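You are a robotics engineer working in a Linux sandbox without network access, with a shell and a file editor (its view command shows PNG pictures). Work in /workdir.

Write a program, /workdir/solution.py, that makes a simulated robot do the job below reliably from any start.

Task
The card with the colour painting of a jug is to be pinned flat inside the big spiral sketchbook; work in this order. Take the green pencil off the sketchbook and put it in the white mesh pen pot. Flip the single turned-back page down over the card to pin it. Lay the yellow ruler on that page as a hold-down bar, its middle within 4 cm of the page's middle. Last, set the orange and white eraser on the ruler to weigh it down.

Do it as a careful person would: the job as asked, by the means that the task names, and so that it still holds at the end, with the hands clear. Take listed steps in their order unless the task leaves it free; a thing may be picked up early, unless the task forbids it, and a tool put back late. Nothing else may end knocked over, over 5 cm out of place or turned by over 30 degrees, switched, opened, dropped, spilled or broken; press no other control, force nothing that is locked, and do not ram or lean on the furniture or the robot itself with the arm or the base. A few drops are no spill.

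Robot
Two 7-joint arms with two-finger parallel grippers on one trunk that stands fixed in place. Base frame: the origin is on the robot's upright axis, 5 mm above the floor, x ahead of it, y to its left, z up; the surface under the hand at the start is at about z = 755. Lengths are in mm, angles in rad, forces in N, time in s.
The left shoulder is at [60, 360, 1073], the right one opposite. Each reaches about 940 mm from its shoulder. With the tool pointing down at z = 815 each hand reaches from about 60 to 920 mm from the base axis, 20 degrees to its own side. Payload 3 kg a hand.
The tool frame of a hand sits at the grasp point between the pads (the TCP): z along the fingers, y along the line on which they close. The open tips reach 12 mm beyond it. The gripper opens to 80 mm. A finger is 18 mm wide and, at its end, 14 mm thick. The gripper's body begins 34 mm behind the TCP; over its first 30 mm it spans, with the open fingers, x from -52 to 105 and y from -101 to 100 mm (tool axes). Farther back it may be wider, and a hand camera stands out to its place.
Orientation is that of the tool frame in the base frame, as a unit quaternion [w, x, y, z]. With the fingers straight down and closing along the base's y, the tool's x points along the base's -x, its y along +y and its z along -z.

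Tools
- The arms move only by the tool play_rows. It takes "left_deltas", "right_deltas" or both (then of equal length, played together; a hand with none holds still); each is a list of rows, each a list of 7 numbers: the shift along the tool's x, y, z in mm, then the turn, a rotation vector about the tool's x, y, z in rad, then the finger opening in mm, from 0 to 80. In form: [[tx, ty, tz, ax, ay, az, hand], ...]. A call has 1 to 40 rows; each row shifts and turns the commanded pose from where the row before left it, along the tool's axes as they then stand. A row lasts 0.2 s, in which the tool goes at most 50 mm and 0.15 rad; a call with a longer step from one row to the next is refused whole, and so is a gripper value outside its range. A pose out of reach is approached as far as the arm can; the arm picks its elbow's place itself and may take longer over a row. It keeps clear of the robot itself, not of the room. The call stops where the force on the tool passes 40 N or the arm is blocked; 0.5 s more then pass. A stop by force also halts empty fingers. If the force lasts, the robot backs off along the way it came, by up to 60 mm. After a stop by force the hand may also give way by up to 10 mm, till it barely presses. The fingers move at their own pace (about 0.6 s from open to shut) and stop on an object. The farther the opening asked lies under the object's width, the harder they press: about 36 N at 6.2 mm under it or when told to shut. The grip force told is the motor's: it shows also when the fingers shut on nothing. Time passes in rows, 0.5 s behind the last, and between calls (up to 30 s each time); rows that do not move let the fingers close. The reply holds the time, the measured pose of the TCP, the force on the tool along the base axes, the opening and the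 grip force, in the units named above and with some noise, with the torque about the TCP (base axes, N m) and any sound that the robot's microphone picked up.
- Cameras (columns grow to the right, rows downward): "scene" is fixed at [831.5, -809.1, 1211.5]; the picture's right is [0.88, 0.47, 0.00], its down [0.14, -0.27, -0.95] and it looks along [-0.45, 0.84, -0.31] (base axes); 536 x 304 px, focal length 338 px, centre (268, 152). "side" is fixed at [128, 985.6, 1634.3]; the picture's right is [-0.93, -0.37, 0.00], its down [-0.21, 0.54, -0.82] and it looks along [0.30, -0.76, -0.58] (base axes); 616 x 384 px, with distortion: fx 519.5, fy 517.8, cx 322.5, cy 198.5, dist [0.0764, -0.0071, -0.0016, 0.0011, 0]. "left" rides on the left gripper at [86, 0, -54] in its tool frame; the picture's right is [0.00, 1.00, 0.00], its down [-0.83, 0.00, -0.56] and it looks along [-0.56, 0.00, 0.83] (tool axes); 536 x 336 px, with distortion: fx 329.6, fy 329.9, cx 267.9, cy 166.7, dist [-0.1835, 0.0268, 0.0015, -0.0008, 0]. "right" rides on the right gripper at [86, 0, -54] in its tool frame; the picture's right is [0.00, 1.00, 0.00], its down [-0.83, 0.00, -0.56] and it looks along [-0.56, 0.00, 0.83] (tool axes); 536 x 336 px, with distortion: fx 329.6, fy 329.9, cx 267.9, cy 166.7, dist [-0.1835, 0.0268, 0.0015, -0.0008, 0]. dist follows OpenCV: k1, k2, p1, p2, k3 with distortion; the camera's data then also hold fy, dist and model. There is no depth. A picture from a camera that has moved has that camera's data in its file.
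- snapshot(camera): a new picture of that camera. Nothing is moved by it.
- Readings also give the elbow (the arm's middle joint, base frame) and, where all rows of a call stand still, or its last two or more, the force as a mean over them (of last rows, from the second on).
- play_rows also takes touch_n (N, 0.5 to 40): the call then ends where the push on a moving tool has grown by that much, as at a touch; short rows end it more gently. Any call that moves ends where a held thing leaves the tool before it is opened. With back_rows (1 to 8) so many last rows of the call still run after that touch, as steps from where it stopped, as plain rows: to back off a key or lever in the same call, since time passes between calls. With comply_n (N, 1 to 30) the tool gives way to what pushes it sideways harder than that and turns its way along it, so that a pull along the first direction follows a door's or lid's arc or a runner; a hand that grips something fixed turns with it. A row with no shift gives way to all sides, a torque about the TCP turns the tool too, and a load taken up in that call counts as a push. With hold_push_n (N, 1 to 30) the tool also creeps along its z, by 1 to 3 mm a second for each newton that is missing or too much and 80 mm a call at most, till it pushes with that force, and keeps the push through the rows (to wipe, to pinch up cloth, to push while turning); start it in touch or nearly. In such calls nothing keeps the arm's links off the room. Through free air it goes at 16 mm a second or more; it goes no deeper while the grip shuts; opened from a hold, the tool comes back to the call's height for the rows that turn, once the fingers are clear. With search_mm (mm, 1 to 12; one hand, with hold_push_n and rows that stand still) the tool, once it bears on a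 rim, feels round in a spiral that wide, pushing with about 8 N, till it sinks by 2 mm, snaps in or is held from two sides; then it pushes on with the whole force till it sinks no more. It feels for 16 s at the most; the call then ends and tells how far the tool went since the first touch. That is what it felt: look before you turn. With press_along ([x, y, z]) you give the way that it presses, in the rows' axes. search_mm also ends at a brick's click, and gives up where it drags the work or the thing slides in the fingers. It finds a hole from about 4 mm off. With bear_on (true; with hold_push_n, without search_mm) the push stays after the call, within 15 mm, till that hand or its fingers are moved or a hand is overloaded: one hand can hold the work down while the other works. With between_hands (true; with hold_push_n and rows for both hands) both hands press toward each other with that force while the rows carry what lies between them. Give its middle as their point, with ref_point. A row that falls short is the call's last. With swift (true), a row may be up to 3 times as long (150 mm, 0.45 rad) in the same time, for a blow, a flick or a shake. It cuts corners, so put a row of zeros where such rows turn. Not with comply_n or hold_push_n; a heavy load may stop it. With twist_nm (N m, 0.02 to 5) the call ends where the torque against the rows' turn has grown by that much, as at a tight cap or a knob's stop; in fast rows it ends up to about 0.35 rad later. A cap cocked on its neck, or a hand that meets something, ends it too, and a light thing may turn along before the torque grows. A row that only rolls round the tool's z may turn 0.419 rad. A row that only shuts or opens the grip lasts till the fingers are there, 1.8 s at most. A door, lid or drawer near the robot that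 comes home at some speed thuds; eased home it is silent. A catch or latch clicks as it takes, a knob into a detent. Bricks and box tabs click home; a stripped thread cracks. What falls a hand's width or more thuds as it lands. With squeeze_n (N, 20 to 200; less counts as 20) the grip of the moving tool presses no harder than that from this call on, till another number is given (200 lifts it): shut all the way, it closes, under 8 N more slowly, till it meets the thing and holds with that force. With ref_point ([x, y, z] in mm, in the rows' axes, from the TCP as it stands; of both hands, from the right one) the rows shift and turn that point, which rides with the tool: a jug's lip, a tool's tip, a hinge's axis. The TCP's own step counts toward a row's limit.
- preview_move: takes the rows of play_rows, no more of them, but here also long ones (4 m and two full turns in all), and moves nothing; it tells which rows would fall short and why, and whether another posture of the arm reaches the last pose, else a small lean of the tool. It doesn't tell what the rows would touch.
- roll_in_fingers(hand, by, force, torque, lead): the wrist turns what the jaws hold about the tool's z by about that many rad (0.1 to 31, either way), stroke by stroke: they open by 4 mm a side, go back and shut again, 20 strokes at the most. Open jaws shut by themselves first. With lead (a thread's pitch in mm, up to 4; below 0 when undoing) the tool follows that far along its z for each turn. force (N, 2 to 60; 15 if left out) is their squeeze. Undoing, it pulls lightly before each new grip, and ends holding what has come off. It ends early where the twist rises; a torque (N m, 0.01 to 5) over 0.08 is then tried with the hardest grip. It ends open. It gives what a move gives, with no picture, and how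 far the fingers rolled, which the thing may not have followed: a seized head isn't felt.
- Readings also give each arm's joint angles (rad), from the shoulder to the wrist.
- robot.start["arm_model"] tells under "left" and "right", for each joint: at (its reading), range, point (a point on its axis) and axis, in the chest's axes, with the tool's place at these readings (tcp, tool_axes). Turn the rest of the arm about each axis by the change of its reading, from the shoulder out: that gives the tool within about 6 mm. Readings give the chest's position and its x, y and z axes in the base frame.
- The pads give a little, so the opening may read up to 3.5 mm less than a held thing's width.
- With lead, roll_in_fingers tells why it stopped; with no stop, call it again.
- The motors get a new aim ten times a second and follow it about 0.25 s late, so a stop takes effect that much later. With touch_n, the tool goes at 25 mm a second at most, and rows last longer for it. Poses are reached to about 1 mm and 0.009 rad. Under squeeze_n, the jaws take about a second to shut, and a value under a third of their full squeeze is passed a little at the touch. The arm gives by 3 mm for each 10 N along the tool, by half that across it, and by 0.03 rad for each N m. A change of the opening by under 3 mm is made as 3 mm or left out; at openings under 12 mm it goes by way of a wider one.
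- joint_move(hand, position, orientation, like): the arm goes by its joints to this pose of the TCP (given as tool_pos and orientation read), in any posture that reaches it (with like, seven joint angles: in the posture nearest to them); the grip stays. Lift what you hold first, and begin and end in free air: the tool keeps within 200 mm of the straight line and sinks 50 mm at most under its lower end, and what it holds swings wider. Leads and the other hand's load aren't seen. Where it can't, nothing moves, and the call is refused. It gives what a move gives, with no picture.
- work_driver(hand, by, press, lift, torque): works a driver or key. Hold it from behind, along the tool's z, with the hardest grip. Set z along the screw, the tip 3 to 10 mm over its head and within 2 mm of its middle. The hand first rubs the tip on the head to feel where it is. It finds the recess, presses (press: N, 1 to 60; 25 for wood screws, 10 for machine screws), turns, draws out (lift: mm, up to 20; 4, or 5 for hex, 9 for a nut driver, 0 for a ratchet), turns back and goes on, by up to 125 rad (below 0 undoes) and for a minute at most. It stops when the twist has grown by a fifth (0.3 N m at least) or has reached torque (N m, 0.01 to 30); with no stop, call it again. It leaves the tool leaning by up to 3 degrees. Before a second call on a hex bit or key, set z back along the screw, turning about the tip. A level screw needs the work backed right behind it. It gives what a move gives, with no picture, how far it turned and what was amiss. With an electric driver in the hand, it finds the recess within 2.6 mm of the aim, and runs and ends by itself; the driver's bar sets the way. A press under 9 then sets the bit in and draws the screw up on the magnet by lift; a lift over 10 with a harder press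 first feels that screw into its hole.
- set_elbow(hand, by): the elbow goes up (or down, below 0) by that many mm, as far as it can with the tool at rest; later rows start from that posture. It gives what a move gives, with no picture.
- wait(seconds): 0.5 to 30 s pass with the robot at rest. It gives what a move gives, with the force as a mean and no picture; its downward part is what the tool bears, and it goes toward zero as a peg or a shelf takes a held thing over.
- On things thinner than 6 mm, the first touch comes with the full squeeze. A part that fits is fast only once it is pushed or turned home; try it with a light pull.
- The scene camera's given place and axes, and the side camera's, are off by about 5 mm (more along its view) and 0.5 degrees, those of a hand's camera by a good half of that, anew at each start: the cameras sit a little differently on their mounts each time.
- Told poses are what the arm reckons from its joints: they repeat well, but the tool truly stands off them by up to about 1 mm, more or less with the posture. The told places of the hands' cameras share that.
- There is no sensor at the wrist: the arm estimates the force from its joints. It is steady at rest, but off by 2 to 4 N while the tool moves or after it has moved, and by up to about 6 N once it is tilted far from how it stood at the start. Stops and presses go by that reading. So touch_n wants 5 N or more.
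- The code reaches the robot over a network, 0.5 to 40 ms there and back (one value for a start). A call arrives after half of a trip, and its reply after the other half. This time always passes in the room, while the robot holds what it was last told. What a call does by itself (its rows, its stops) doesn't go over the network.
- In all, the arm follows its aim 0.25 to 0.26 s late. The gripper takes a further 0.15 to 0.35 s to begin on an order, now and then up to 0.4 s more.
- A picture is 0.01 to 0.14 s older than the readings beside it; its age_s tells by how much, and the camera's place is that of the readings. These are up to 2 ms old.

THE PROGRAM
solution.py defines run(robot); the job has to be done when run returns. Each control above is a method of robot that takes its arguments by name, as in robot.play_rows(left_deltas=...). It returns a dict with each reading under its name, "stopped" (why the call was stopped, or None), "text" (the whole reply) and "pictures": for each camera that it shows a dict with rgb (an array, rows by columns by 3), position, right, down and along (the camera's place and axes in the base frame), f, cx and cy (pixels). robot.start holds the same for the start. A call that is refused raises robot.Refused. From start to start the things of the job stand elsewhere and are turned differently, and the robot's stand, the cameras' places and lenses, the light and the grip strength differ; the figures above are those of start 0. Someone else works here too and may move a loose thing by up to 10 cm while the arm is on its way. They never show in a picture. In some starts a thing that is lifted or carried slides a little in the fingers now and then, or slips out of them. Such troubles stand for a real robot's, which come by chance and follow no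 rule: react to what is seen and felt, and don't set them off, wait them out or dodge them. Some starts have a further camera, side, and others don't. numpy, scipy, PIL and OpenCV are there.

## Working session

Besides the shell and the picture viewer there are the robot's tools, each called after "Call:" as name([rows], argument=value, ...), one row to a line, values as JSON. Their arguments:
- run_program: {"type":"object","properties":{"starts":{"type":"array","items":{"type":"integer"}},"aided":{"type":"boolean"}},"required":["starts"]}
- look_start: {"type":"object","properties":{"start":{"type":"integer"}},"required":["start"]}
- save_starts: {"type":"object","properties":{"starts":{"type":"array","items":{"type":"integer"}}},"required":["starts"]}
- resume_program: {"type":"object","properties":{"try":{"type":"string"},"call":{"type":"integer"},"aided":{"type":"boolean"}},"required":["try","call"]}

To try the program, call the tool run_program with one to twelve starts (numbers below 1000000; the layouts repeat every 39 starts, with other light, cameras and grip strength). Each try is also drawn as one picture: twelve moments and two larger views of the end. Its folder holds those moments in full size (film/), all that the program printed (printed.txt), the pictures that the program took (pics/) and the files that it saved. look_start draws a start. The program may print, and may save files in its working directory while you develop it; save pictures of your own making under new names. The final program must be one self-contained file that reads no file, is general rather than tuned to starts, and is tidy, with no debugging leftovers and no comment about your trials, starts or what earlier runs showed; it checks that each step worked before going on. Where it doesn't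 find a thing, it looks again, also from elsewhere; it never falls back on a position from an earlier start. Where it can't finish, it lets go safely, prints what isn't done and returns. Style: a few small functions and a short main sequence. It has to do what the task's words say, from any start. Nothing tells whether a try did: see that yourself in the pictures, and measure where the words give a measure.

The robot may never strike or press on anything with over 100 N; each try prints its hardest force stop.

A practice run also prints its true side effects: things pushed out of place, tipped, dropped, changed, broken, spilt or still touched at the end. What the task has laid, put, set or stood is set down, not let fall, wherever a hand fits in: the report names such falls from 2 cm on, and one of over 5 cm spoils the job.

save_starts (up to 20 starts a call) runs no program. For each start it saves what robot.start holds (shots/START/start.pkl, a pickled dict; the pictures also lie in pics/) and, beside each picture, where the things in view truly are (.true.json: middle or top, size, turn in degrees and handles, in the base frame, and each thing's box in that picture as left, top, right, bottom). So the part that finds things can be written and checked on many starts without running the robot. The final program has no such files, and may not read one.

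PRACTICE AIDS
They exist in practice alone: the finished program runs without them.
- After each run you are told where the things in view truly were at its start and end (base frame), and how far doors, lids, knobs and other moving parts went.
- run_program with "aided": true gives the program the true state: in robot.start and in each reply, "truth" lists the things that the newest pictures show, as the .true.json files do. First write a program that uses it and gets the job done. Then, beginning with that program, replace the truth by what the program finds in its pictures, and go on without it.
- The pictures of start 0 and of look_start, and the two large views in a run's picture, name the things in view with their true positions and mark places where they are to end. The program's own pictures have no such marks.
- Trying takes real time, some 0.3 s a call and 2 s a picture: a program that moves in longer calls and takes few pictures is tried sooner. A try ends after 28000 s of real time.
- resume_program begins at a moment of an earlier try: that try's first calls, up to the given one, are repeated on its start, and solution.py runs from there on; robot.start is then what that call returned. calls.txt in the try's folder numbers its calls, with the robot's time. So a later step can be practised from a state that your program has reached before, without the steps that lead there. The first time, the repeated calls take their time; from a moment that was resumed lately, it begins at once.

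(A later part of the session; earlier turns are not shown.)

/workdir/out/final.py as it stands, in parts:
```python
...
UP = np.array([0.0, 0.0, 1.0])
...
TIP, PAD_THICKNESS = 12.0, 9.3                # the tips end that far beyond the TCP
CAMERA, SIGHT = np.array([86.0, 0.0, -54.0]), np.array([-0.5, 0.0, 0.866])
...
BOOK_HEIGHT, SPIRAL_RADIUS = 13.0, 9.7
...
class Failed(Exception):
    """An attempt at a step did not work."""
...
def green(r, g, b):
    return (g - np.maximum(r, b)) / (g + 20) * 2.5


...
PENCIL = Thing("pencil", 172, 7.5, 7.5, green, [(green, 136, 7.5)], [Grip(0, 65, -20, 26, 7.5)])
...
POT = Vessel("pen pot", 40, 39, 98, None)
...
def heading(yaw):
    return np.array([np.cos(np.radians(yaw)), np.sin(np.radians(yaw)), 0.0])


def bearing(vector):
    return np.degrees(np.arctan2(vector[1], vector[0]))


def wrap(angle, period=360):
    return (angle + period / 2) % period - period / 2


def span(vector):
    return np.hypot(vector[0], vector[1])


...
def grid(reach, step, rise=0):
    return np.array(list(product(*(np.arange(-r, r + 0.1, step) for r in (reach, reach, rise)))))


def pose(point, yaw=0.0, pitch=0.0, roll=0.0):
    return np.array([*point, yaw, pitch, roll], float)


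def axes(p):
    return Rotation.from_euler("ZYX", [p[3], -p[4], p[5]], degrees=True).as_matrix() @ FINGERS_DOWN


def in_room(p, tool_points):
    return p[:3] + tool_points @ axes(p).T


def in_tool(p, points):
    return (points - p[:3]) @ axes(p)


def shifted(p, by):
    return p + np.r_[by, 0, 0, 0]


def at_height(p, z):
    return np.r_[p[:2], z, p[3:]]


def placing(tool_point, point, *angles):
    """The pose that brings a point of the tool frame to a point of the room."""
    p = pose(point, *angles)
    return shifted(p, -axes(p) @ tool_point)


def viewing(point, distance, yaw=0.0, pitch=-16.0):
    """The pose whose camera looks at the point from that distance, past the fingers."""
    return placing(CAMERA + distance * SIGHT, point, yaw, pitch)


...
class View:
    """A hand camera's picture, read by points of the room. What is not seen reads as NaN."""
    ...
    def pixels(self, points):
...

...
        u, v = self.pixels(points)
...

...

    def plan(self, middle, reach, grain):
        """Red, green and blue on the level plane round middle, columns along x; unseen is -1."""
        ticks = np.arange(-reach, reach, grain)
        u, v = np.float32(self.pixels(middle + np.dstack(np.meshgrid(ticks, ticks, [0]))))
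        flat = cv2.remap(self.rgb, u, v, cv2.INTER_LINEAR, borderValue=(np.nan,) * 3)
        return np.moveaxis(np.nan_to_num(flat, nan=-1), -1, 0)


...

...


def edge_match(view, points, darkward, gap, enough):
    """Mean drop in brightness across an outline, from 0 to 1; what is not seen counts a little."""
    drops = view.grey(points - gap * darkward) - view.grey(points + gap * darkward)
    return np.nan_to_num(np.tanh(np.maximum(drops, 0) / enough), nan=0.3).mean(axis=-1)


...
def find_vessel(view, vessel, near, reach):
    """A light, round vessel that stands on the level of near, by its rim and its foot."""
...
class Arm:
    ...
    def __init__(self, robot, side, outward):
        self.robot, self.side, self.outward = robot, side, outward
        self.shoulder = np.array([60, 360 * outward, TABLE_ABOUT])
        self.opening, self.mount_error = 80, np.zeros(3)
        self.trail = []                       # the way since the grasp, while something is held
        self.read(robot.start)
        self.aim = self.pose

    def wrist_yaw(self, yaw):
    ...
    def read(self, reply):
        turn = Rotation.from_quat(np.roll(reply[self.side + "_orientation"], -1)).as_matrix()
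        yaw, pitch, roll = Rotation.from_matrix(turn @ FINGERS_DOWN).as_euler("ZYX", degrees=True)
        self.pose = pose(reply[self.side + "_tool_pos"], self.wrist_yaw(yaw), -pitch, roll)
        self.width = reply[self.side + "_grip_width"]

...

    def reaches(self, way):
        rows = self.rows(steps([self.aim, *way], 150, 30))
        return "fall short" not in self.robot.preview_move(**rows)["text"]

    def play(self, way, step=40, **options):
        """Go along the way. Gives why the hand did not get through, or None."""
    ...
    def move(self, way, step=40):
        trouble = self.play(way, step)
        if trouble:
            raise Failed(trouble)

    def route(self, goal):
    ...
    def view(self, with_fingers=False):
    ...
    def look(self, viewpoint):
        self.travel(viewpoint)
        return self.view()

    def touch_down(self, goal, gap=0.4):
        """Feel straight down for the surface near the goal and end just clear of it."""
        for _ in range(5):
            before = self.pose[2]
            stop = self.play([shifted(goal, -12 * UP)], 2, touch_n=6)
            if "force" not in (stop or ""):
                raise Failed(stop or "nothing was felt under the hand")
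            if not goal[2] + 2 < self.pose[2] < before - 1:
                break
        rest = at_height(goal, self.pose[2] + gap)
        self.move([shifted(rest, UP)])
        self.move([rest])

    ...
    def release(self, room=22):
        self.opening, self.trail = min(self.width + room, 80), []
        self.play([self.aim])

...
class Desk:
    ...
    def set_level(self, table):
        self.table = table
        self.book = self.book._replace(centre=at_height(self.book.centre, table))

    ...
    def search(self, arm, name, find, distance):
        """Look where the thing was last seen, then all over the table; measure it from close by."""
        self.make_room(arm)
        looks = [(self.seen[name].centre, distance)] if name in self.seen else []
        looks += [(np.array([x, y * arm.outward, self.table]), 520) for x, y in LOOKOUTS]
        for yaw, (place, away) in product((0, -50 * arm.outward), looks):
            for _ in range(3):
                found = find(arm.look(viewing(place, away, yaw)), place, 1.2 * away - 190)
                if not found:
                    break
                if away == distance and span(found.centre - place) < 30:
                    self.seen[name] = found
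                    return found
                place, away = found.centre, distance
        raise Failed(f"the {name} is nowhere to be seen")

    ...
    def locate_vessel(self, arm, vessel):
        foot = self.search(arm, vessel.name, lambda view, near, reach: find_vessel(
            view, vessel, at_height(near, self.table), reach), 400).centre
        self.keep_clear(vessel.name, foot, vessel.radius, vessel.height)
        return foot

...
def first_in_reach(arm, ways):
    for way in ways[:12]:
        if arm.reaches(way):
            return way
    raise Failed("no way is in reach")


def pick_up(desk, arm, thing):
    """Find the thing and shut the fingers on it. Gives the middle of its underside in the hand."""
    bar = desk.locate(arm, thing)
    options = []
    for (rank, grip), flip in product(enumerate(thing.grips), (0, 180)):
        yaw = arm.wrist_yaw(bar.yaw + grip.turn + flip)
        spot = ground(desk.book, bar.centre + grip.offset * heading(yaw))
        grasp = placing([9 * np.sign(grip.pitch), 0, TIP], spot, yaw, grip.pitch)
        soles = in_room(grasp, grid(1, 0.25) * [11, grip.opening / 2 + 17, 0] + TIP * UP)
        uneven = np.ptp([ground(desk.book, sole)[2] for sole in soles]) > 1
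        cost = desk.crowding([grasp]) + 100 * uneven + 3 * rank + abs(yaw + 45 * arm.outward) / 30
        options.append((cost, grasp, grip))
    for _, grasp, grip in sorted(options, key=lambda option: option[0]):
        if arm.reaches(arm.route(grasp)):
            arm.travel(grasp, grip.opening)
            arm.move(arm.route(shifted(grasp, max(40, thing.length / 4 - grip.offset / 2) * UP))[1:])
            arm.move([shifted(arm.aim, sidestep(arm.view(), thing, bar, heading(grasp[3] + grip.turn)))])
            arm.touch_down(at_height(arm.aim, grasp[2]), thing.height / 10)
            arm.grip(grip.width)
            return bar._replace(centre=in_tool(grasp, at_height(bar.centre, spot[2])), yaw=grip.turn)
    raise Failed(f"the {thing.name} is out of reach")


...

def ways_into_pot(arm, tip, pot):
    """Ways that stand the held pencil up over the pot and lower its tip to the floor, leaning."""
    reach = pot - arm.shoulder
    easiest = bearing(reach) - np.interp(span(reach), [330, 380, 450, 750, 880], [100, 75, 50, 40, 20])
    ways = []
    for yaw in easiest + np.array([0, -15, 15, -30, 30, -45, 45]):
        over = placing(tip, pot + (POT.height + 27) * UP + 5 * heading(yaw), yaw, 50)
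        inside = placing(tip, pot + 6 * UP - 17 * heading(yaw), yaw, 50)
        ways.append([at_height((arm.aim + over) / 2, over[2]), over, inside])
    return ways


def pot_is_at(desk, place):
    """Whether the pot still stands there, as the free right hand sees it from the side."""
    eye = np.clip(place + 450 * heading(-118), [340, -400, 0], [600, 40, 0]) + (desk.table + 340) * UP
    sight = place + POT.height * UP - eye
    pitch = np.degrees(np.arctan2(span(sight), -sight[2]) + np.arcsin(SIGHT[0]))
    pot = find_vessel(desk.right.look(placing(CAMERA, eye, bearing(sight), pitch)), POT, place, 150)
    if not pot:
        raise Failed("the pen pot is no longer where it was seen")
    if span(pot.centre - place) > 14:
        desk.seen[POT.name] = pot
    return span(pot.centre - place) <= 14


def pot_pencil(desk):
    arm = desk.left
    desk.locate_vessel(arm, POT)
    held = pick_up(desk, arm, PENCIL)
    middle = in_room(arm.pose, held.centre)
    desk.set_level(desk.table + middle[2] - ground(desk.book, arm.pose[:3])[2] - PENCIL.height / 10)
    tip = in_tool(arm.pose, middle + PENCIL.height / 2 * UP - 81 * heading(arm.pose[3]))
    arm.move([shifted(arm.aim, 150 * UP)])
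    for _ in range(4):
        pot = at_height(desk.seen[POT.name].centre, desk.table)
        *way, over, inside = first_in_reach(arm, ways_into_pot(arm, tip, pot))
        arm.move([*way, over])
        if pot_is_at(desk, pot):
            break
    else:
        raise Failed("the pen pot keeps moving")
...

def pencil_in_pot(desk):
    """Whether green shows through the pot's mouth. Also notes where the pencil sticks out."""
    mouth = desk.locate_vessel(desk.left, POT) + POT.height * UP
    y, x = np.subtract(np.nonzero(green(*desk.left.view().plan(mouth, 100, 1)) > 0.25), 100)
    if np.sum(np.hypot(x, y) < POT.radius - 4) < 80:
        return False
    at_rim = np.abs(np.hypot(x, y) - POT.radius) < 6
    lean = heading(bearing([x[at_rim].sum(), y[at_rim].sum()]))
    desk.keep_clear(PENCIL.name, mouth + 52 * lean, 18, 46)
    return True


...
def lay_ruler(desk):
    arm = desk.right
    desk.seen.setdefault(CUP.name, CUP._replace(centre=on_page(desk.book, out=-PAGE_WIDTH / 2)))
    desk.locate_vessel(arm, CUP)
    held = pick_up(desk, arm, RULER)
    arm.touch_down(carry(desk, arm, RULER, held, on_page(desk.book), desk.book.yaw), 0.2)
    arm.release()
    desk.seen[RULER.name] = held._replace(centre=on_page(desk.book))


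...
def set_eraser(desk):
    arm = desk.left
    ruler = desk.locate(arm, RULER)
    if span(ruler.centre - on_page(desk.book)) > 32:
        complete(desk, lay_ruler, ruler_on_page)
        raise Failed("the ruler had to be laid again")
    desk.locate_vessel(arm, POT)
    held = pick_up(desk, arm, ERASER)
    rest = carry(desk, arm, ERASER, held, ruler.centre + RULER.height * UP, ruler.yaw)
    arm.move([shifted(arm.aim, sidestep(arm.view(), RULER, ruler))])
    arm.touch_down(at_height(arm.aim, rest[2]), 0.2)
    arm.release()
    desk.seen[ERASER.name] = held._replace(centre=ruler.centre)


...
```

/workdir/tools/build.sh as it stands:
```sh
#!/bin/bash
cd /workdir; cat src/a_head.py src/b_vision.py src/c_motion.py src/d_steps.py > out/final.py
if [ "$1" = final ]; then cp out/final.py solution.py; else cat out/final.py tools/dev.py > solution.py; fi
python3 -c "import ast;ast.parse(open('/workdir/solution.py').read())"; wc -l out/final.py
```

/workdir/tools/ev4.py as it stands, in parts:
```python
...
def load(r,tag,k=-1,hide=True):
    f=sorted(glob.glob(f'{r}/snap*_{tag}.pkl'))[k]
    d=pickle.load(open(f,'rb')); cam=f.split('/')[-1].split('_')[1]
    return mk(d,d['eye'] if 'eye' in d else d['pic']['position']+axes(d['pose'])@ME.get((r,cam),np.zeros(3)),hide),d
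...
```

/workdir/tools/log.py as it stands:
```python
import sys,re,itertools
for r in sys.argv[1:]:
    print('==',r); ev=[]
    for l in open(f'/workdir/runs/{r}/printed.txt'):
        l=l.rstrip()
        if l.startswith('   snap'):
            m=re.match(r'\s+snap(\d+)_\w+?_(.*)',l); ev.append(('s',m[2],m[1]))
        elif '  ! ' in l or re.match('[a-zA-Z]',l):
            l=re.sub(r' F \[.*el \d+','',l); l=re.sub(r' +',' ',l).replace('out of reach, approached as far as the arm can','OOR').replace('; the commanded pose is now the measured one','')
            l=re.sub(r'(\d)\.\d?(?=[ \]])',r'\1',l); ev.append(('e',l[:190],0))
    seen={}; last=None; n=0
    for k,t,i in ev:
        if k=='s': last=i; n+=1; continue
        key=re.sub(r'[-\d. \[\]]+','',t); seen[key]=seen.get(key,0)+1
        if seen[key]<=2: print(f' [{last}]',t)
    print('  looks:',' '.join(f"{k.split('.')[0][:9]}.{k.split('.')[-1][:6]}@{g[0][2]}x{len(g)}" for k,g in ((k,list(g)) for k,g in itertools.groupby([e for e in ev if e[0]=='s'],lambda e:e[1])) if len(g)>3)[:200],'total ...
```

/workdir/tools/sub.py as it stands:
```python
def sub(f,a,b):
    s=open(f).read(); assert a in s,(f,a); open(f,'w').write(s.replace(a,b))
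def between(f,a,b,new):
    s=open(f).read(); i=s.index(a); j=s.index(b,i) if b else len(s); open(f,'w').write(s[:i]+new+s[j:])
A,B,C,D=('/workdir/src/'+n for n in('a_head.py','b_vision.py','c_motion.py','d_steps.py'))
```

```bash
cd /workdir && PYTHONPATH=tools python3 - <<'EOF'
from sub import *
# pencil direction from the side
sub(B,'''def edge_match(''','''def pencil_direction(view, hand, pinch):
    """Which way the pencil points from where it is pinched, both in the holding hand's tool frame."""
    fan = np.array([heading(angle)[[0, 2, 1]] for angle in range(-15, 70, 2)])
    rays = fan[:, None, None] * np.arange(25, 125, 4)[:, None] + grid(0, 2, 10)[:, None]
    colours = view.colours(in_room(hand, pinch + rays))
    shares = np.mean(green(*colours) > 0.12, axis=-1)
    if shares.max() < 0.5:
        raise Failed("the pencil is not seen in the hand")
    return fan[np.sum(shares ** 4, axis=1).argmax()]


def edge_match(''')
sub(B,'''    def plan(self, middle, reach, grain):''','''    def colours(self, points):
        return [self.grey(points, channel) for channel in range(3)]

    def plan(self, middle, reach, grain):''')
sub(B,'''    def grey(self, points):
        u, v = self.pixels(points)
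        return map_coordinates(self.rgb[..., 1], [v, u], order=1, cval=np.nan)''','''    def grey(self, points, channel=1):
        u, v = self.pixels(points)
        return map_coordinates(self.rgb[..., channel], [v, u], order=1, cval=np.nan)''')
EOF
tools/build.sh; cat > tools/ev6.py <<'EOF'
import sys,re,glob,pickle; sys.path.insert(0,'/workdir/out')
from final import *
for r in sorted(glob.glob('/workdir/runs/0*')):
    try: L=open(r+'/printed.txt').read().split('\n')
    except: continue
    hand=None
    for l in L:
        m=re.match(r'\d+ t\S+ l pot_pencil aim \[(.*?)\]',l)
        if m: hand=np.array(m[1].split(),float)
        if l.strip().startswith('snap') and 'pot_is_at' in l:
            d=pickle.load(open(r+'/'+l.strip()+'.pkl','rb')); v=View(d['pic'],d['eye'])
            fan = np.array([heading(angle)[[0, 2, 1]] for angle in range(-15, 70, 2)])
            rays = fan[:, None, None] * np.arange(25, 125, 4)[:, None] + grid(0, 2, 10)[:, None]
            sh=np.mean(green(*v.colours(in_room(hand,[7,0,8]+rays)))>.12,-1)
            i,j=np.unravel_index(sh.argmax(),sh.shape)
            print(r[-11:],l.strip()[:6],'z',hand[2],'share %.2f'%sh.max(),'angle',-15+2*i,-15+2*np.sum(sh**4,1).argmax(),'off',-10+2*j)
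EOF
python3 tools/ev6.py
```

```text
770 out/final.py
/007_start0 snap13 z 1016.8 share 0.92 angle 19 21 off 8
/007_start0 snap14 z 915.6 share 0.48 angle 19 23 off 8
/009_start1 snap18 z 1030.2 share 0.96 angle 13 15 off 10
/009_start1 snap19 z 1030.2 share 0.96 angle 13 15 off 10
/009_start1 snap20 z 929.0 share 0.44 angle 11 15 off 10
009_start14 snap17 z 1026.3 share 0.60 angle 49 49 off 10
009_start14 snap18 z 925.1 share 0.68 angle 49 51 off 10
009_start18 snap11 z 1019.4 share 0.92 angle 19 21 off 10
009_start18 snap12 z 918.2 share 0.44 angle 19 21 off 10
009_start20 snap11 z 1027.6 share 0.64 angle 19 19 off 8
009_start20 snap12 z 926.5 share 0.52 angle 19 19 off 8
009_start37 snap11 z 1019.0 share 1.00 angle 17 25 off 8
009_start37 snap12 z 917.8 share 0.56 angle 13 21 off 10
/009_start4 snap19 z 1031.1 share 0.96 angle 19 21 off 8
/009_start4 snap20 z 930.0 share 0.48 angle 19 21 off 8
```

```bash
cd /workdir && PYTHONPATH=tools python3 - <<'EOF'
from sub import *
between(B,'def pencil_direction(','def edge_match(','''def pencil_direction(view, hand):
    """Which way the pencil points from between that hand's fingertips, in its tool frame."""
    fan = np.array([heading(angle)[[0, 2, 1]] for angle in range(-15, 70, 2)])
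    rays = fan[:, None, None] * np.arange(25, 125, 4)[:, None] + grid(0, 2, 12)[:, None]
    points = in_room(hand, TIP * UP + rays)
    shares = np.mean(green(*(view.grey(points, channel) for channel in range(3))) > 0.1, axis=-1)
    if shares.max() < 0.3:
        raise Failed("the pencil is not seen in the hand")
    return fan[np.sum(shares ** 6, axis=1).argmax()]


''')
between(B,'    def colours(','    def plan(','')
sub(C,'''        self.read(robot.start)
        self.aim = self.pose
''','''        self.missed = []                      # poses that the arm has failed to reach
        self.read(robot.start)
        self.aim = self.pose
''')
sub(C,'''    def reaches(self, way):
        rows =''','''    def reaches(self, way):
        if any(span(p - q) < 15 and abs(p[3] - q[3]) < 10 for p, q in product(way, self.missed)):
            return False
        rows =''')
sub(C,'''        if trouble:
            raise Failed(trouble)
''','''        if trouble == "out of reach":
            self.missed.append(way[-1])
        if trouble:
            raise Failed(trouble)
''')
sub(C,'''            stop = self.play([shifted(goal, -12 * UP)], 2, touch_n=6)
            if "force" not in (stop or ""):
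''','''            stop = self.play([shifted(goal, -22 * UP)], 2, touch_n=6)
            if "force" not in (stop or ""):
                self.missed += [goal] * (stop == "out of reach")
''')
sub(C,'def touch_down(self, goal, gap=0.4):','def touch_down(self, goal):')
sub(C,'self.pose[2] + gap)','self.pose[2] + 0.3)')
sub(C,', thing.height / 10)',')')
sub(D,'desk.book.yaw), 0.2)','desk.book.yaw))')
sub(D,'rest[2]), 0.2)','rest[2]))')
sub(C,'''            for _ in range(3):
                found = find(arm.look(viewing(place, away, yaw)), place, 1.2 * away - 190)
''','''            for _ in range(3):
                pitch = np.interp(span(place - arm.shoulder), [640, 850], [-16, 10])
                found = find(arm.look(viewing(place, away, yaw, pitch)), place, 1.2 * away - 190)
''')
sub(A,'def viewing(point, distance, yaw=0.0, pitch=-16.0):','def viewing(point, distance, yaw, pitch):')
sub(C,'''        options.append((cost, grasp, grip))
    for _, grasp, grip in sorted''','''        options.append((cost + max(290 - span(spot - arm.shoulder), 0), grasp, grip, spot))
    for _, grasp, grip, spot in sorted''')
between(D,'def ways_into_pot(','def pencil_in_pot(','''def ways_into_pot(arm, tip, pot):
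    """Ways that stand the held pencil up over the pot and lower its tip to the floor, leaning."""
    reach = pot - arm.shoulder
    easiest = bearing(reach) - np.interp(span(reach), [330, 380, 450, 750, 880], [100, 75, 50, 40, 20])
    ways = []
    for yaw in easiest + np.array([0, -15, 15, -30, 30, -45, 45]):
        over = placing(tip, pot + (POT.height + 30) * UP + 5 * heading(yaw), yaw, 50)
        inside = placing(tip, pot - 17 * heading(yaw), yaw, 50)
        ways.append([at_height((arm.aim + over) / 2, over[2]), over, inside])
    return ways


def check_from_side(desk):
    """Where the pot now stands, as the free right hand sees it. Gives that and the view."""
    place = at_height(desk.seen[POT.name].centre, desk.table)
    eye = np.clip(place + 450 * heading(-118), [340, -400, 0], [600, 40, 0]) + (desk.table + 340) * UP
    sight = place + POT.height * UP - eye
    pitch = np.degrees(np.arctan2(span(sight), -sight[2]) + np.arcsin(SIGHT[0]))
    view = desk.right.look(placing(CAMERA, eye, bearing(sight), pitch))
    pot = find_vessel(view, POT, place, 150)
    if not pot:
        raise Failed("the pen pot is no longer where it was seen")
    if span(pot.centre - place) > 14:
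        desk.seen[POT.name], place = pot, pot.centre
    return place, view


def pot_pencil(desk):
    arm = desk.left
    desk.locate_vessel(arm, POT)
    held = pick_up(desk, arm, PENCIL)
    desk.set_level(desk.table + wrap(in_room(arm.aim, held.centre)[2] - desk.table, BOOK_HEIGHT))
    pot = at_height(desk.seen[POT.name].centre, desk.table)
    direction = -heading(arm.aim[3]) @ axes(arm.aim)
    arm.move([shifted(arm.aim, 150 * UP)])
    for _ in range(5):
        *way, over, inside = first_in_reach(arm, ways_into_pot(arm, TIP * UP + 142 * direction, pot))
        if np.abs(over - arm.aim).max() < 8:
            break
        arm.move([*way, over])
        pot, view = check_from_side(desk)
        direction = pencil_direction(view, arm.pose)
    else:
        raise Failed("the pencil does not stay over the pen pot")
    arm.move([0.25 * over + 0.75 * inside], 15)
    if span(check_from_side(desk)[0] - pot):
        raise Failed("the pen pot has moved")
    arm.play([inside], 3, touch_n=6)
    arm.release(34)
    arm.move([shifted(arm.aim, -50 * axes(arm.aim)[:, 2])])


''')
EOF
python3 - <<'EOF'
import sys; sys.path.insert(0,'/workdir/out')
from final import *
g=placing([-9,0,12],[65,0,0],0,-20); print(in_tool(shifted(g,.5*UP),np.array([-81,0,3.75])), 12*UP+142*(-heading(0)@axes(g)))
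EOF
for r in 007_start0 009_start{1,4,14,18,20,37}; do grep -v '^$' runs/$r/printed.txt | grep -A1 'left_survey.sketchbook' | grep fit_outline | tail -1| cut -c1-100;  grep 'pot_pencil.pick_up aim' runs/$r/printed.txt | sed -n 4p | sed -e 's/ q \[.*el [0-9]*//' -e 's/  */ /g' | cut -c1-170; done; sed -n 1,30p tools/ev4.py
```

```text
[129.3066881    0.          58.88093991] [133.43635215   0.          60.56686035]
      fit_outline [] -> (array([525.1, -73.9, 752. ,  -4.8, 151. ]), np.float32(0.84547514)) 0.7s
49 t70.7 l pot_pencil.pick_up aim [450.3 3.5 782.9 -94.8 -20. 0. ] err [ 0.1 0.7 -0.1 0.1 -0.2 0.2] F [-0.4, 2.8, -1.5] w 5.9 
      fit_outline [] -> (array([497.1,  28.5, 755.5,   6.7, 151.4]), np.float32(0.91912353)) 0.8s
46 t61.1 l pot_pencil.pick_up aim [411.6 90. 787.5 -83.4 -20. 0. ] err [-0.1 0.1 -0.1 0. -0.6 -0.1] F [0.2, 0.1, 0.8] w 5.9 
      fit_outline [] -> (array([589. , -43.7, 766.6,   0.9, 150.4]), np.float32(0.9334949)) 0.7s
61 t81.3 l pot_pencil.pick_up aim [465.3 142.1 833.9 90. -20. 0. ] err [ 0.4 -0.6 0.2 -0.3 0.1 -0. ] F [-0.6, 1.7, -2.4] w 26.1 
      fit_outline [] -> (array([538.2,   8.3, 761.9,   0.9, 152. ]), np.float32(0.935147)) 0.8s
43 t62.0 l pot_pencil.pick_up aim [459.7 76.7 792.5 -89.1 -20. 0. ] err [-0.7 -0.1 0.2 0.3 -0.3 -0. ] F [0.6, 0.6, 3.0] w 6.0 
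      fit_outline [] -> (array([492.4, -39. , 758.2,  -4.3, 151.1]), np.float32(0.92441905)) 0.8s
42 t63.8 l pot_pencil.pick_up aim [417.8 36.9 785.9 -94.3 -20. 0. ] err [-0.3 -0. -0.1 -0. 0. -0. ] F [-0.7, 1.4, 0.6] w 5.9 
      fit_outline [] -> (array([514.9, -15.2, 764.9,   1.1, 151.1]), np.float32(0.9216114)) 0.7s
42 t59.6 l pot_pencil.pick_up aim [432.7 53.9 794.2 -88.7 -20. 0. ] err [-0.2 -0.2 -0.5 0.3 -0.1 0.4] F [-1.0, -0.6, -0.8] w 5.9 
      fit_outline [] -> (array([502.5, -45.7, 756.5,   1.5, 151.6]), np.float32(0.92531085)) 0.7s
42 t58.6 l pot_pencil.pick_up aim [424. 22.1 785.6 -88.5 -20. 0. ] err [-0.5 -0.7 -0.4 0. -0. -0.1] F [-0.5, -0.2, -0.4] w 6.0 
import sys,glob,pickle,types,re,time
exec(open('/workdir/out/final.py').read())
np.set_printoptions(precision=1,suppress=True,linewidth=200)
ME={}
def mk(d,eye,hide=True):
    v=View(d['pic'],eye)
    for side in (-1,1) if hide else ():
        v.hide(in_room(d['pose'],np.array([(x,side*(d['w']/2+y),z) for x in(-11,11) for y,z in [(-1,14),(16,14),(-1,-14),(18,-6),(34,-34)]])))
    return v
def load(r,tag,k=-1,hide=True):
    f=sorted(glob.glob(f'{r}/snap*_{tag}.pkl'))[k]
    d=pickle.load(open(f,'rb')); cam=f.split('/')[-1].split('_')[1]
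    return mk(d,d['eye'] if 'eye' in d else d['pic']['position']+axes(d['pose'])@ME.get((r,cam),np.zeros(3)),hide),d
def tb(d):
    T=d['truth']; p=T['top sketchbook page']; return np.array([*p['pivot'][:2],T['spiral sketchbook']['foot_top_z'][0],T['spiral sketchbook']['yaw']-90,p['now']])
def tbar(d,th):
    t=d['truth'][th.name]; return Bar(np.array([*t['centre'][:2],t['foot_top_z'][0]]),t['yaw'],0,0)
if __name__=='__main__':
  for r in sorted(glob.glob('runs/005_*')):
    v,d=load(r,'left_pencillow',hide=False); ME[r,'left']=m=find_mount_error(v,d['pose'],26); print(r[9:],m,end=' ')
    for tag in ('left_survey','right_book','right_shut','right_rulerlaid'):
        try: v,d=load(r,tag)
        except IndexError: continue
        t=time.time(); b=find_book(v,np.r_[tb(d)[:2]+[30,50],755],400); print(tag[-5:],b and np.r_[b.centre,b.yaw,b.angle]-tb(d),end=' ')
    print('%.1fs'%(time.time()-t)); print('   ',end='')
    for tag,th in [('left_pencillow',PENCIL),('right_rulerlow',RULER),('left_eraserlow',ERASER),('left_eraserover',RULER)]:
        v,d=load(r,tag)
        try: print(tag.split('_')[1],sidestep(v,th,tbar(d,th))[:2],end=' ')
        except Failed: print(tag,'FAIL',end=' ')
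    for tag,th in [('left_done',RULER),('left_done',ERASER),('right_rulerlaid',RULER),('right_rulersurvey',RULER),('left_survey',PENCIL)]:
```

```bash
cd /workdir && PYTHONPATH=tools python3 - <<'EOF'
from sub import *
sub(D,'''    held = pick_up(desk, arm, PENCIL)
    desk.set_level(desk.table + wrap(in_room(arm.aim, held.centre)[2] - desk.table, BOOK_HEIGHT))
''','''    pick_up(desk, arm, PENCIL)
''')
sub(C,'''            arm.grip(grip.width)
''','''            arm.grip(grip.width)
            desk.set_level(desk.table + np.clip(arm.aim[2] - grasp[2], -6, 6))
''')
EOF
tools/build.sh
```

```text
777 out/final.py
```

Call:
run_program(starts=[1,14,18,2,3,6,7,8])

```text
start 1: the program ran to its end; ended at 662 s after 442 calls; force stops 0; side effects: none; picture: runs/010_start1/film.png
truly, at the start (base frame, mm): pencil middle [406.0, 147.0, 776.0], turned 96.0 degrees; pen pot middle [474.0, 563.0, 809.0], turned 64.0 degrees; top sketchbook page middle [511.0, -72.0, 822.0], turned to 151.7 degrees (shut 0.0, open 178.0); ruler middle [401.0, -274.0, 761.0], turned -35.0 degrees; spiral sketchbook middle [487.0, 140.0, 769.0], turned 96.0 degrees; eraser middle [322.0, 489.0, 766.0], turned 78.0 degrees; rinse cup middle [623.0, -120.0, 798.0], turned 96.0 degrees; used umber paint pan middle [732.0, -63.0, 775.0], turned -84.0 degrees; used olive paint pan middle [734.0, -82.0, 775.0], turned -84.0 degrees; used sap green paint pan middle [730.0, -45.0, 775.0], turned -84.0 degrees; used sepia paint pan middle [736.0, -100.0, 775.0], turned -84.0 degrees; used sienna paint pan middle [727.0, -26.0, 775.0], turned -84.0 degrees; used slate paint pan middle [738.0, -119.0, 775.0], turned -84.0 degrees; used black paint pan middle [740.0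, -137.0, 775.0], turned -84.0 degrees; used indigo paint pan middle [752.0, -61.0, 775.0], turned -84.0 degrees; used turquoise paint pan middle [754.0, -79.0, 775.0], turned -84.0 degrees
truly, at the end (base frame, mm): pencil middle [489.0, 559.0, 835.0], turned 158.0 degrees; pen pot middle [474.0, 563.0, 809.0], turned 64.0 degrees; top sketchbook page middle [487.0, 146.0, 773.0], turned to 0.4 degrees (shut 0.0, open 178.0); ruler middle [486.0, 145.0, 775.0], turned 6.0 degrees; spiral sketchbook middle [487.0, 140.0, 769.0], turned 96.0 degrees; eraser middle [322.0, 489.0, 766.0], turned 78.0 degrees
truly, parts that move: top sketchbook page turns from 0 (shut) to 178 (open) degrees: 151.7 at the start, 0.4 to 151.7 on the way, 0.4 at the end

start 14: the program ran to its end; ended at 327 s after 213 calls; force stops 0; side effects: none; picture: runs/010_start14/film.png
truly, at the start (base frame, mm): pencil middle [459.0, 132.0, 781.0], turned 91.0 degrees; pen pot middle [529.0, 405.0, 814.0], turned 84.0 degrees; top sketchbook page middle [543.0, -96.0, 827.0], turned to 151.7 degrees (shut 0.0, open 178.0); ruler middle [509.0, -395.0, 766.0], turned 88.0 degrees; spiral sketchbook middle [539.0, 118.0, 774.0], turned 91.0 degrees; eraser middle [539.0, 512.0, 770.0], turned -100.0 degrees; rinse cup middle [649.0, -154.0, 802.0], turned 91.0 degrees
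truly, at the end (base frame, mm): pencil middle [538.0, 394.0, 840.0], turned 136.0 degrees; pen pot middle [529.0, 405.0, 814.0], turned 84.0 degrees; top sketchbook page middle [539.0, 124.0, 778.0], turned to 0.4 degrees (shut 0.0, open 178.0); ruler middle [538.0, 122.0, 780.0], turned 1.0 degrees; spiral sketchbook middle [539.0, 118.0, 774.0], turned 91.0 degrees; eraser middle [534.0, 122.0, 787.0], turned -179.0 degrees; black drawing pen middle [578.0, -706.0, 770.0], turned 91.0 degrees
truly, parts that move: top sketchbook page turns from 0 (shut) to 178 (open) degrees: 151.7 at the start, 0.4 to 151.7 on the way, 0.4 at the end

start 18: the program ran to its end; ended at 332 s after 227 calls; force stops 0; side effects: sketchbook was pushed out of place; picture: runs/010_start18/film.png
truly, at the start (base frame, mm): pencil middle [422.0, 94.0, 774.0], turned 86.0 degrees; pen pot middle [466.0, 461.0, 807.0], turned -152.0 degrees; top sketchbook page middle [485.0, -141.0, 820.0], turned to 151.7 degrees (shut 0.0, open 178.0); ruler middle [320.0, -364.0, 759.0], turned -63.0 degrees; spiral sketchbook middle [501.0, 73.0, 767.0], turned 86.0 degrees; eraser middle [590.0, 465.0, 764.0], turned -25.0 degrees; rinse cup middle [586.0, -208.0, 796.0], turned 86.0 degrees; used sienna paint pan middle [706.0, -135.0, 773.0], turned -94.0 degrees; used sap green paint pan middle [705.0, -154.0, 773.0], turned -94.0 degrees; used umber paint pan middle [703.0, -172.0, 773.0], turned -94.0 degrees; used teal paint pan middle [727.0, -137.0, 773.0], turned -94.0 degrees; used sky blue paint pan middle [725.0, -155.0, 773.0], turned -94.0 degrees; used olive paint pan middle [702.0, -191.0, 773.0], turned -94.0 degrees; used indigo paint pan middle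 [724.0, -174.0, 773.0], turned -94.0 degrees; used sepia paint pan middle [701.0, -209.0, 773.0], turned -94.0 degrees; used turquoise paint pan middle [723.0, -192.0, 773.0], turned -94.0 degrees
truly, at the end (base frame, mm): pencil middle [472.0, 446.0, 833.0], turned 127.0 degrees; pen pot middle [466.0, 461.0, 807.0], turned -152.0 degrees; top sketchbook page middle [576.0, 145.0, 771.0], turned to 0.4 degrees (shut 0.0, open 178.0); ruler middle [575.0, 141.0, 773.0], turned -26.0 degrees; spiral sketchbook middle [573.0, 140.0, 767.0], turned 65.0 degrees; eraser middle [575.0, 142.0, 780.0], turned -26.0 degrees; black drawing pen middle [464.0, -751.0, 763.0], turned 86.0 degrees; black pen cap middle [518.0, -754.0, 764.0], turned 86.0 degrees
truly, parts that move: top sketchbook page turns from 0 (shut) to 178 (open) degrees: 151.7 at the start, 0.4 to 151.7 on the way, 0.4 at the end; travel journal cover turns from 0 (shut) to 174 (open) degrees: 135 at the start, 135 to 135 on the way, 135 at the end; new paint box lid turns from 0 (shut) to 185 (open) degrees: 112.6 at the start, 112.6 to 112.6 on the way, 112.6 at the end

start 2: the program ran to its end; ended at 433 s after 341 calls; force stops 0; side effects: none; picture: runs/010_start2/film.png
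truly, at the start (base frame, mm): pencil middle [451.0, 4.0, 768.0], turned 85.0 degrees; pen pot middle [815.0, 254.0, 800.0], turned -76.0 degrees; top sketchbook page middle [510.0, -231.0, 813.0], turned to 151.7 degrees (shut 0.0, open 178.0); ruler middle [386.0, -492.0, 753.0], turned -32.0 degrees; spiral sketchbook middle [529.0, -18.0, 761.0], turned 85.0 degrees; eraser middle [519.0, 306.0, 757.0], turned 153.0 degrees; rinse cup middle [609.0, -301.0, 789.0], turned 85.0 degrees; painted jug card middle [560.0, -15.0, 764.0], turned 85.0 degrees
truly, at the end (base frame, mm): pencil middle [826.0, 244.0, 826.0], turned 135.0 degrees; pen pot middle [815.0, 254.0, 800.0], turned -76.0 degrees; top sketchbook page middle [530.0, -13.0, 765.0], turned to 0.4 degrees (shut 0.0, open 178.0); ruler middle [530.0, -12.0, 766.0], turned -5.0 degrees; spiral sketchbook middle [529.0, -18.0, 761.0], turned 85.0 degrees; eraser middle [519.0, 306.0, 757.0], turned 153.0 degrees
truly, parts that move: top sketchbook page turns from 0 (shut) to 178 (open) degrees: 151.7 at the start, 0.4 to 151.7 on the way, 0.4 at the end; water mister trigger turns from 0 (shut) to 20 (open) degrees: -0 at the start, -0 to -0 on the way, -0 at the end

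start 3: the program ran to its end; ended at 475 s after 387 calls; force stops 0; side effects: eraser tipped; picture: runs/010_start3/film.png
truly, at the start (base frame, mm): pencil middle [498.0, 136.0, 776.0], turned 93.0 degrees; pen pot middle [694.0, 376.0, 809.0], turned 26.0 degrees; top sketchbook page middle [590.0, -89.0, 822.0], turned to 151.7 degrees (shut 0.0, open 178.0); ruler middle [485.0, -496.0, 761.0], turned 50.0 degrees; spiral sketchbook middle [579.0, 125.0, 770.0], turned 93.0 degrees; eraser middle [530.0, 488.0, 766.0], turned 123.0 degrees; rinse cup middle [698.0, -144.0, 798.0], turned 93.0 degrees; wash brush middle [773.0, -255.0, 763.0], turned -172.0 degrees; round paint brush middle [782.0, -225.0, 763.0], turned 175.0 degrees; used black paint pan middle [814.0, -168.0, 775.0], turned -87.0 degrees
truly, at the end (base frame, mm): pencil middle [704.0, 365.0, 835.0], turned 136.0 degrees; pen pot middle [694.0, 376.0, 809.0], turned 26.0 degrees; top sketchbook page middle [579.0, 138.0, 774.0], turned to 0.4 degrees (shut 0.0, open 178.0); ruler middle [577.0, 139.0, 775.0], turned 2.0 degrees; spiral sketchbook middle [580.0, 132.0, 770.0], turned 92.0 degrees; eraser middle [574.0, 148.0, 788.0], turned -178.0 degrees
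truly, parts that move: top sketchbook page turns from 0 (shut) to 178 (open) degrees: 151.7 at the start, 0.4 to 151.7 on the way, 0.4 at the end

start 6: the program ran to its end; ended at 253 s after 162 calls; force stops 0; side effects: none; picture: runs/010_start6/film.png
truly, at the start (base frame, mm): pencil middle [482.0, 158.0, 777.0], turned 96.0 degrees; pen pot middle [844.0, 436.0, 810.0], turned 154.0 degrees; top sketchbook page middle [585.0, -62.0, 823.0], turned to 151.7 degrees (shut 0.0, open 178.0); ruler middle [434.0, -195.0, 762.0], turned -89.0 degrees; spiral sketchbook middle [563.0, 151.0, 770.0], turned 96.0 degrees; eraser middle [603.0, 430.0, 766.0], turned -136.0 degrees; rinse cup middle [696.0, -111.0, 798.0], turned 96.0 degrees; painted jug card middle [592.0, 160.0, 773.0], turned 96.0 degrees; used black paint pan middle [813.0, -129.0, 776.0], turned -84.0 degrees; used slate paint pan middle [811.0, -111.0, 776.0], turned -84.0 degrees; wash brush middle [777.0, -218.0, 764.0], turned -169.0 degrees; round paint brush middle [784.0, -188.0, 764.0], turned 178.0 degrees; used sepia paint pan middle [809.0, -92.0, 776.0], turned -84.0 degrees; travel journal middle [930.0, -317.0, 889.0], turned 104.0 degrees; used olive paint pan middle [807.0, -74.0, 776.0], turned -84.0 degrees; used umber paint pan middle [805.0, -55.0, 776.0], turned -84.0 degrees
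truly, at the end (base frame, mm): pencil middle [858.0, 430.0, 835.0], turned 155.0 degrees; pen pot middle [844.0, 436.0, 810.0], turned 154.0 degrees; top sketchbook page middle [562.0, 157.0, 774.0], turned to 0.4 degrees (shut 0.0, open 178.0); ruler middle [572.0, 165.0, 776.0], turned -174.0 degrees; spiral sketchbook middle [563.0, 151.0, 770.0], turned 96.0 degrees; eraser middle [570.0, 164.0, 783.0], turned -174.0 degrees
truly, parts that move: top sketchbook page turns from 0 (shut) to 178 (open) degrees: 151.7 at the start, 0.4 to 151.7 on the way, 0.4 at the end; water mister trigger turns from 0 (shut) to 20 (open) degrees: -0 at the start, -0 to -0 on the way, -0 at the end

start 7: the program ran to its end; ended at 233 s after 155 calls; force stops 0; side effects: none; picture: runs/010_start7/film.png
truly, at the start (base frame, mm): pencil middle [407.0, 110.0, 783.0], turned 96.0 degrees; pen pot middle [742.0, 415.0, 815.0], turned -135.0 degrees; top sketchbook page middle [511.0, -109.0, 829.0], turned to 151.7 degrees (shut 0.0, open 178.0); ruler middle [421.0, -424.0, 768.0], turned -47.0 degrees; spiral sketchbook middle [488.0, 103.0, 776.0], turned 96.0 degrees; eraser middle [623.0, 370.0, 772.0], turned -141.0 degrees; rinse cup middle [622.0, -158.0, 804.0], turned 96.0 degrees
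truly, at the end (base frame, mm): pencil middle [753.0, 403.0, 841.0], turned 142.0 degrees; pen pot middle [743.0, 415.0, 815.0], turned -135.0 degrees; top sketchbook page middle [488.0, 109.0, 780.0], turned to 0.4 degrees (shut 0.0, open 178.0); ruler middle [489.0, 107.0, 782.0], turned -174.0 degrees; spiral sketchbook middle [488.0, 104.0, 776.0], turned 96.0 degrees; eraser middle [487.0, 107.0, 789.0], turned -173.0 degrees
truly, parts that move: top sketchbook page turns from 0 (shut) to 178 (open) degrees: 151.7 at the start, 0.4 to 151.7 on the way, 0.4 at the end; water mister trigger turns from 0 (shut) to 20 (open) degrees: -0 at the start, -0 to -0 on the way, -0 at the end

start 8: the program ran to its end; ended at 432 s after 348 calls; force stops 0; side effects: none; picture: runs/010_start8/film.png
truly, at the start (base frame, mm): pencil middle [464.0, 80.0, 772.0], turned 94.0 degrees; pen pot middle [449.0, 415.0, 804.0], turned -2.0 degrees; top sketchbook page middle [560.0, -144.0, 817.0], turned to 151.7 degrees (shut 0.0, open 178.0); ruler middle [461.0, -217.0, 757.0], turned -10.0 degrees; spiral sketchbook middle [545.0, 70.0, 765.0], turned 94.0 degrees; eraser middle [672.0, 379.0, 761.0], turned 169.0 degrees; rinse cup middle [668.0, -197.0, 793.0], turned 94.0 degrees; painted jug card middle [575.0, 77.0, 768.0], turned 94.0 degrees
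truly, at the end (base frame, mm): pencil middle [443.0, 430.0, 830.0], turned -60.0 degrees; pen pot middle [449.0, 415.0, 804.0], turned -2.0 degrees; top sketchbook page middle [545.0, 75.0, 769.0], turned to 0.4 degrees (shut 0.0, open 178.0); ruler middle [543.0, 72.0, 771.0], turned 4.0 degrees; spiral sketchbook middle [545.0, 70.0, 765.0], turned 94.0 degrees; eraser middle [672.0, 379.0, 761.0], turned 169.0 degrees
truly, parts that move: top sketchbook page turns from 0 (shut) to 178 (open) degrees: 151.7 at the start, 0.4 to 151.7 on the way, 0.4 at the end
```

```bash
cd /workdir && python3 tools/log.py 010_start{1,14,18,2,3,6,7,8}
```

```text
== 010_start1
 [10] 44 t61 l pot_pencil aim [411 89 936 -83 -20 0 ] err [-0 -0 0 0 0 0] ! stopped in row 4 (left hand): the held thing left the tool
 [10] pot_pencil: stopped in row 4 (left hand): the held thing left the tool
 [15] 68 t93 l pot_pencil aim [412 66 937 -82 -20 0 ] err [ -0 -0 -25 -0 0 -0] ! stopped in row 4 (left hand): the held thing left the tool
 [15] pot_pencil: stopped in row 4 (left hand): the held thing left the tool
 [20] pot_pencil: the pencil is no longer where it was seen
 [26]  ! heard thud pot_pencil 147.1
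 [37]  ! heard thud turn_page 231.3
 [44] 197 t273 r lay_ruler.touch_down aim [484 144 763 6 0 0 ] err [-0 -0 35 0 -0 0] ! stopped in row 5 (right hand): the held thing left the tool
 [44] lay_ruler: stopped in row 5 (right hand): the held thing left the tool
 [54] set_eraser: nothing was felt under the hand
 [60] set_eraser: nothing was felt under the hand
 [110] Not done: set the eraser on the ruler
  looks: ruler_on_.ruler@46x4 total 111 repeats [('tlpot_pencilaimerr!stoppedinro', 3), ('pot_pencil:stoppedinrow(leftha', 3), ('set_eraser:nothingwasfeltunder', 10)]
== 010_start14
 [15]  ! heard thud turn_page 117.7
 [22] lay_ruler: the fingers did not close on the thing
 [28] 131 t203 r lay_ruler.carry aim [537 122 813 1 0 0 ] err [ -67 -340 -0 51 -0 -0] ! stopped in row 6 (right hand): the held thing left the tool
 [28] lay_ruler: stopped in row 6 (right hand): the held thing left the tool
 [44] Done.
  looks:  total 45 repeats []
== 010_start18
 [10]  ! heard thud pot_pencil 62.1
 [10] 45 t62 l pot_pencil aim [ 495 427 1027 -47 50 0 ] err [ -48 -242 -22 -29 -43 0 ] ! stopped in row 7 (left hand): the held thing left the tool
 [10] pot_pencil: stopped in row 7 (left hand): the held thing left the tool
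 [21]  ! heard thud turn_page 147.9
 [48] Done.
  looks: lay_ruler.ruler@26x6 total 49 repeats []
== 010_start2
 [16]  ! heard thud turn_page 124.4
 [36] set_eraser: the eraser is no longer where it was seen
 [42] set_eraser: the eraser is no longer where it was seen
 [92] Not done: set the eraser on the ruler
  looks: pot_penci.pot@05x4 lay_ruler.ruler@21x8 total 93 repeats [('set_eraser:theeraserisnolonger', 10)]
== 010_start3
 [15]  ! heard thud turn_page 122.1
 [34] 155 t241 l set_eraser.carry aim [575 130 808 2 0 0 ] err [ -7 100 -0 -11 -0 -0 ] ! stopped in row 11 (left hand): the held thing left the tool
 [34] set_eraser: stopped in row 11 (left hand): the held thing left the tool
 [43] set_eraser: the ruler is no longer where it was seen
 [49] set_eraser: the fingers did not close on the thing
 [62] set_eraser: the eraser is no longer where it was seen
 [68] set_eraser: the eraser is no longer where it was seen
 [94] Not done: set the eraser on the ruler
  looks: lay_ruler.ruler@20x7 total 95 repeats [('set_eraser:theeraserisnolonger', 6)]
== 010_start6
 [17]  ! heard thud turn_page 131.8
 [34] Done.
  looks: pot_penci.pot@06x4 total 35 repeats []
== 010_start7
 [32] Done.
  looks:  total 33 repeats []
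== 010_start8
 [10]  ! heard thud pot_pencil 65.2
 [10] 45 t65 l pot_pencil aim [ 469 375 1025 -62 50 0 ] err [ -0 -180 -1 -12 -35 -0 ] ! stopped in row 7 (left hand): the held thing left the tool
 [10] pot_pencil: stopped in row 7 (left hand): the held thing left the tool
 [18] 82 t111 l pot_pencil aim [451 409 935 -62 50 0 ] err [ 0 -1 0 0 -0 -0] ! stopped in row 7 (left hand): the held thing left the tool
 [18] pot_pencil: stopped in row 7 (left hand): the held thing left the tool
 [21]  ! heard thud page_down.sketchbook 154.1
 [35] set_eraser: the eraser is no longer where it was seen
 [41] set_eraser: the eraser is no longer where it was seen
 [91] Not done: set the eraser on the ruler
  looks:  total 92 repeats [('set_eraser:theeraserisnolonger', 10)]
```

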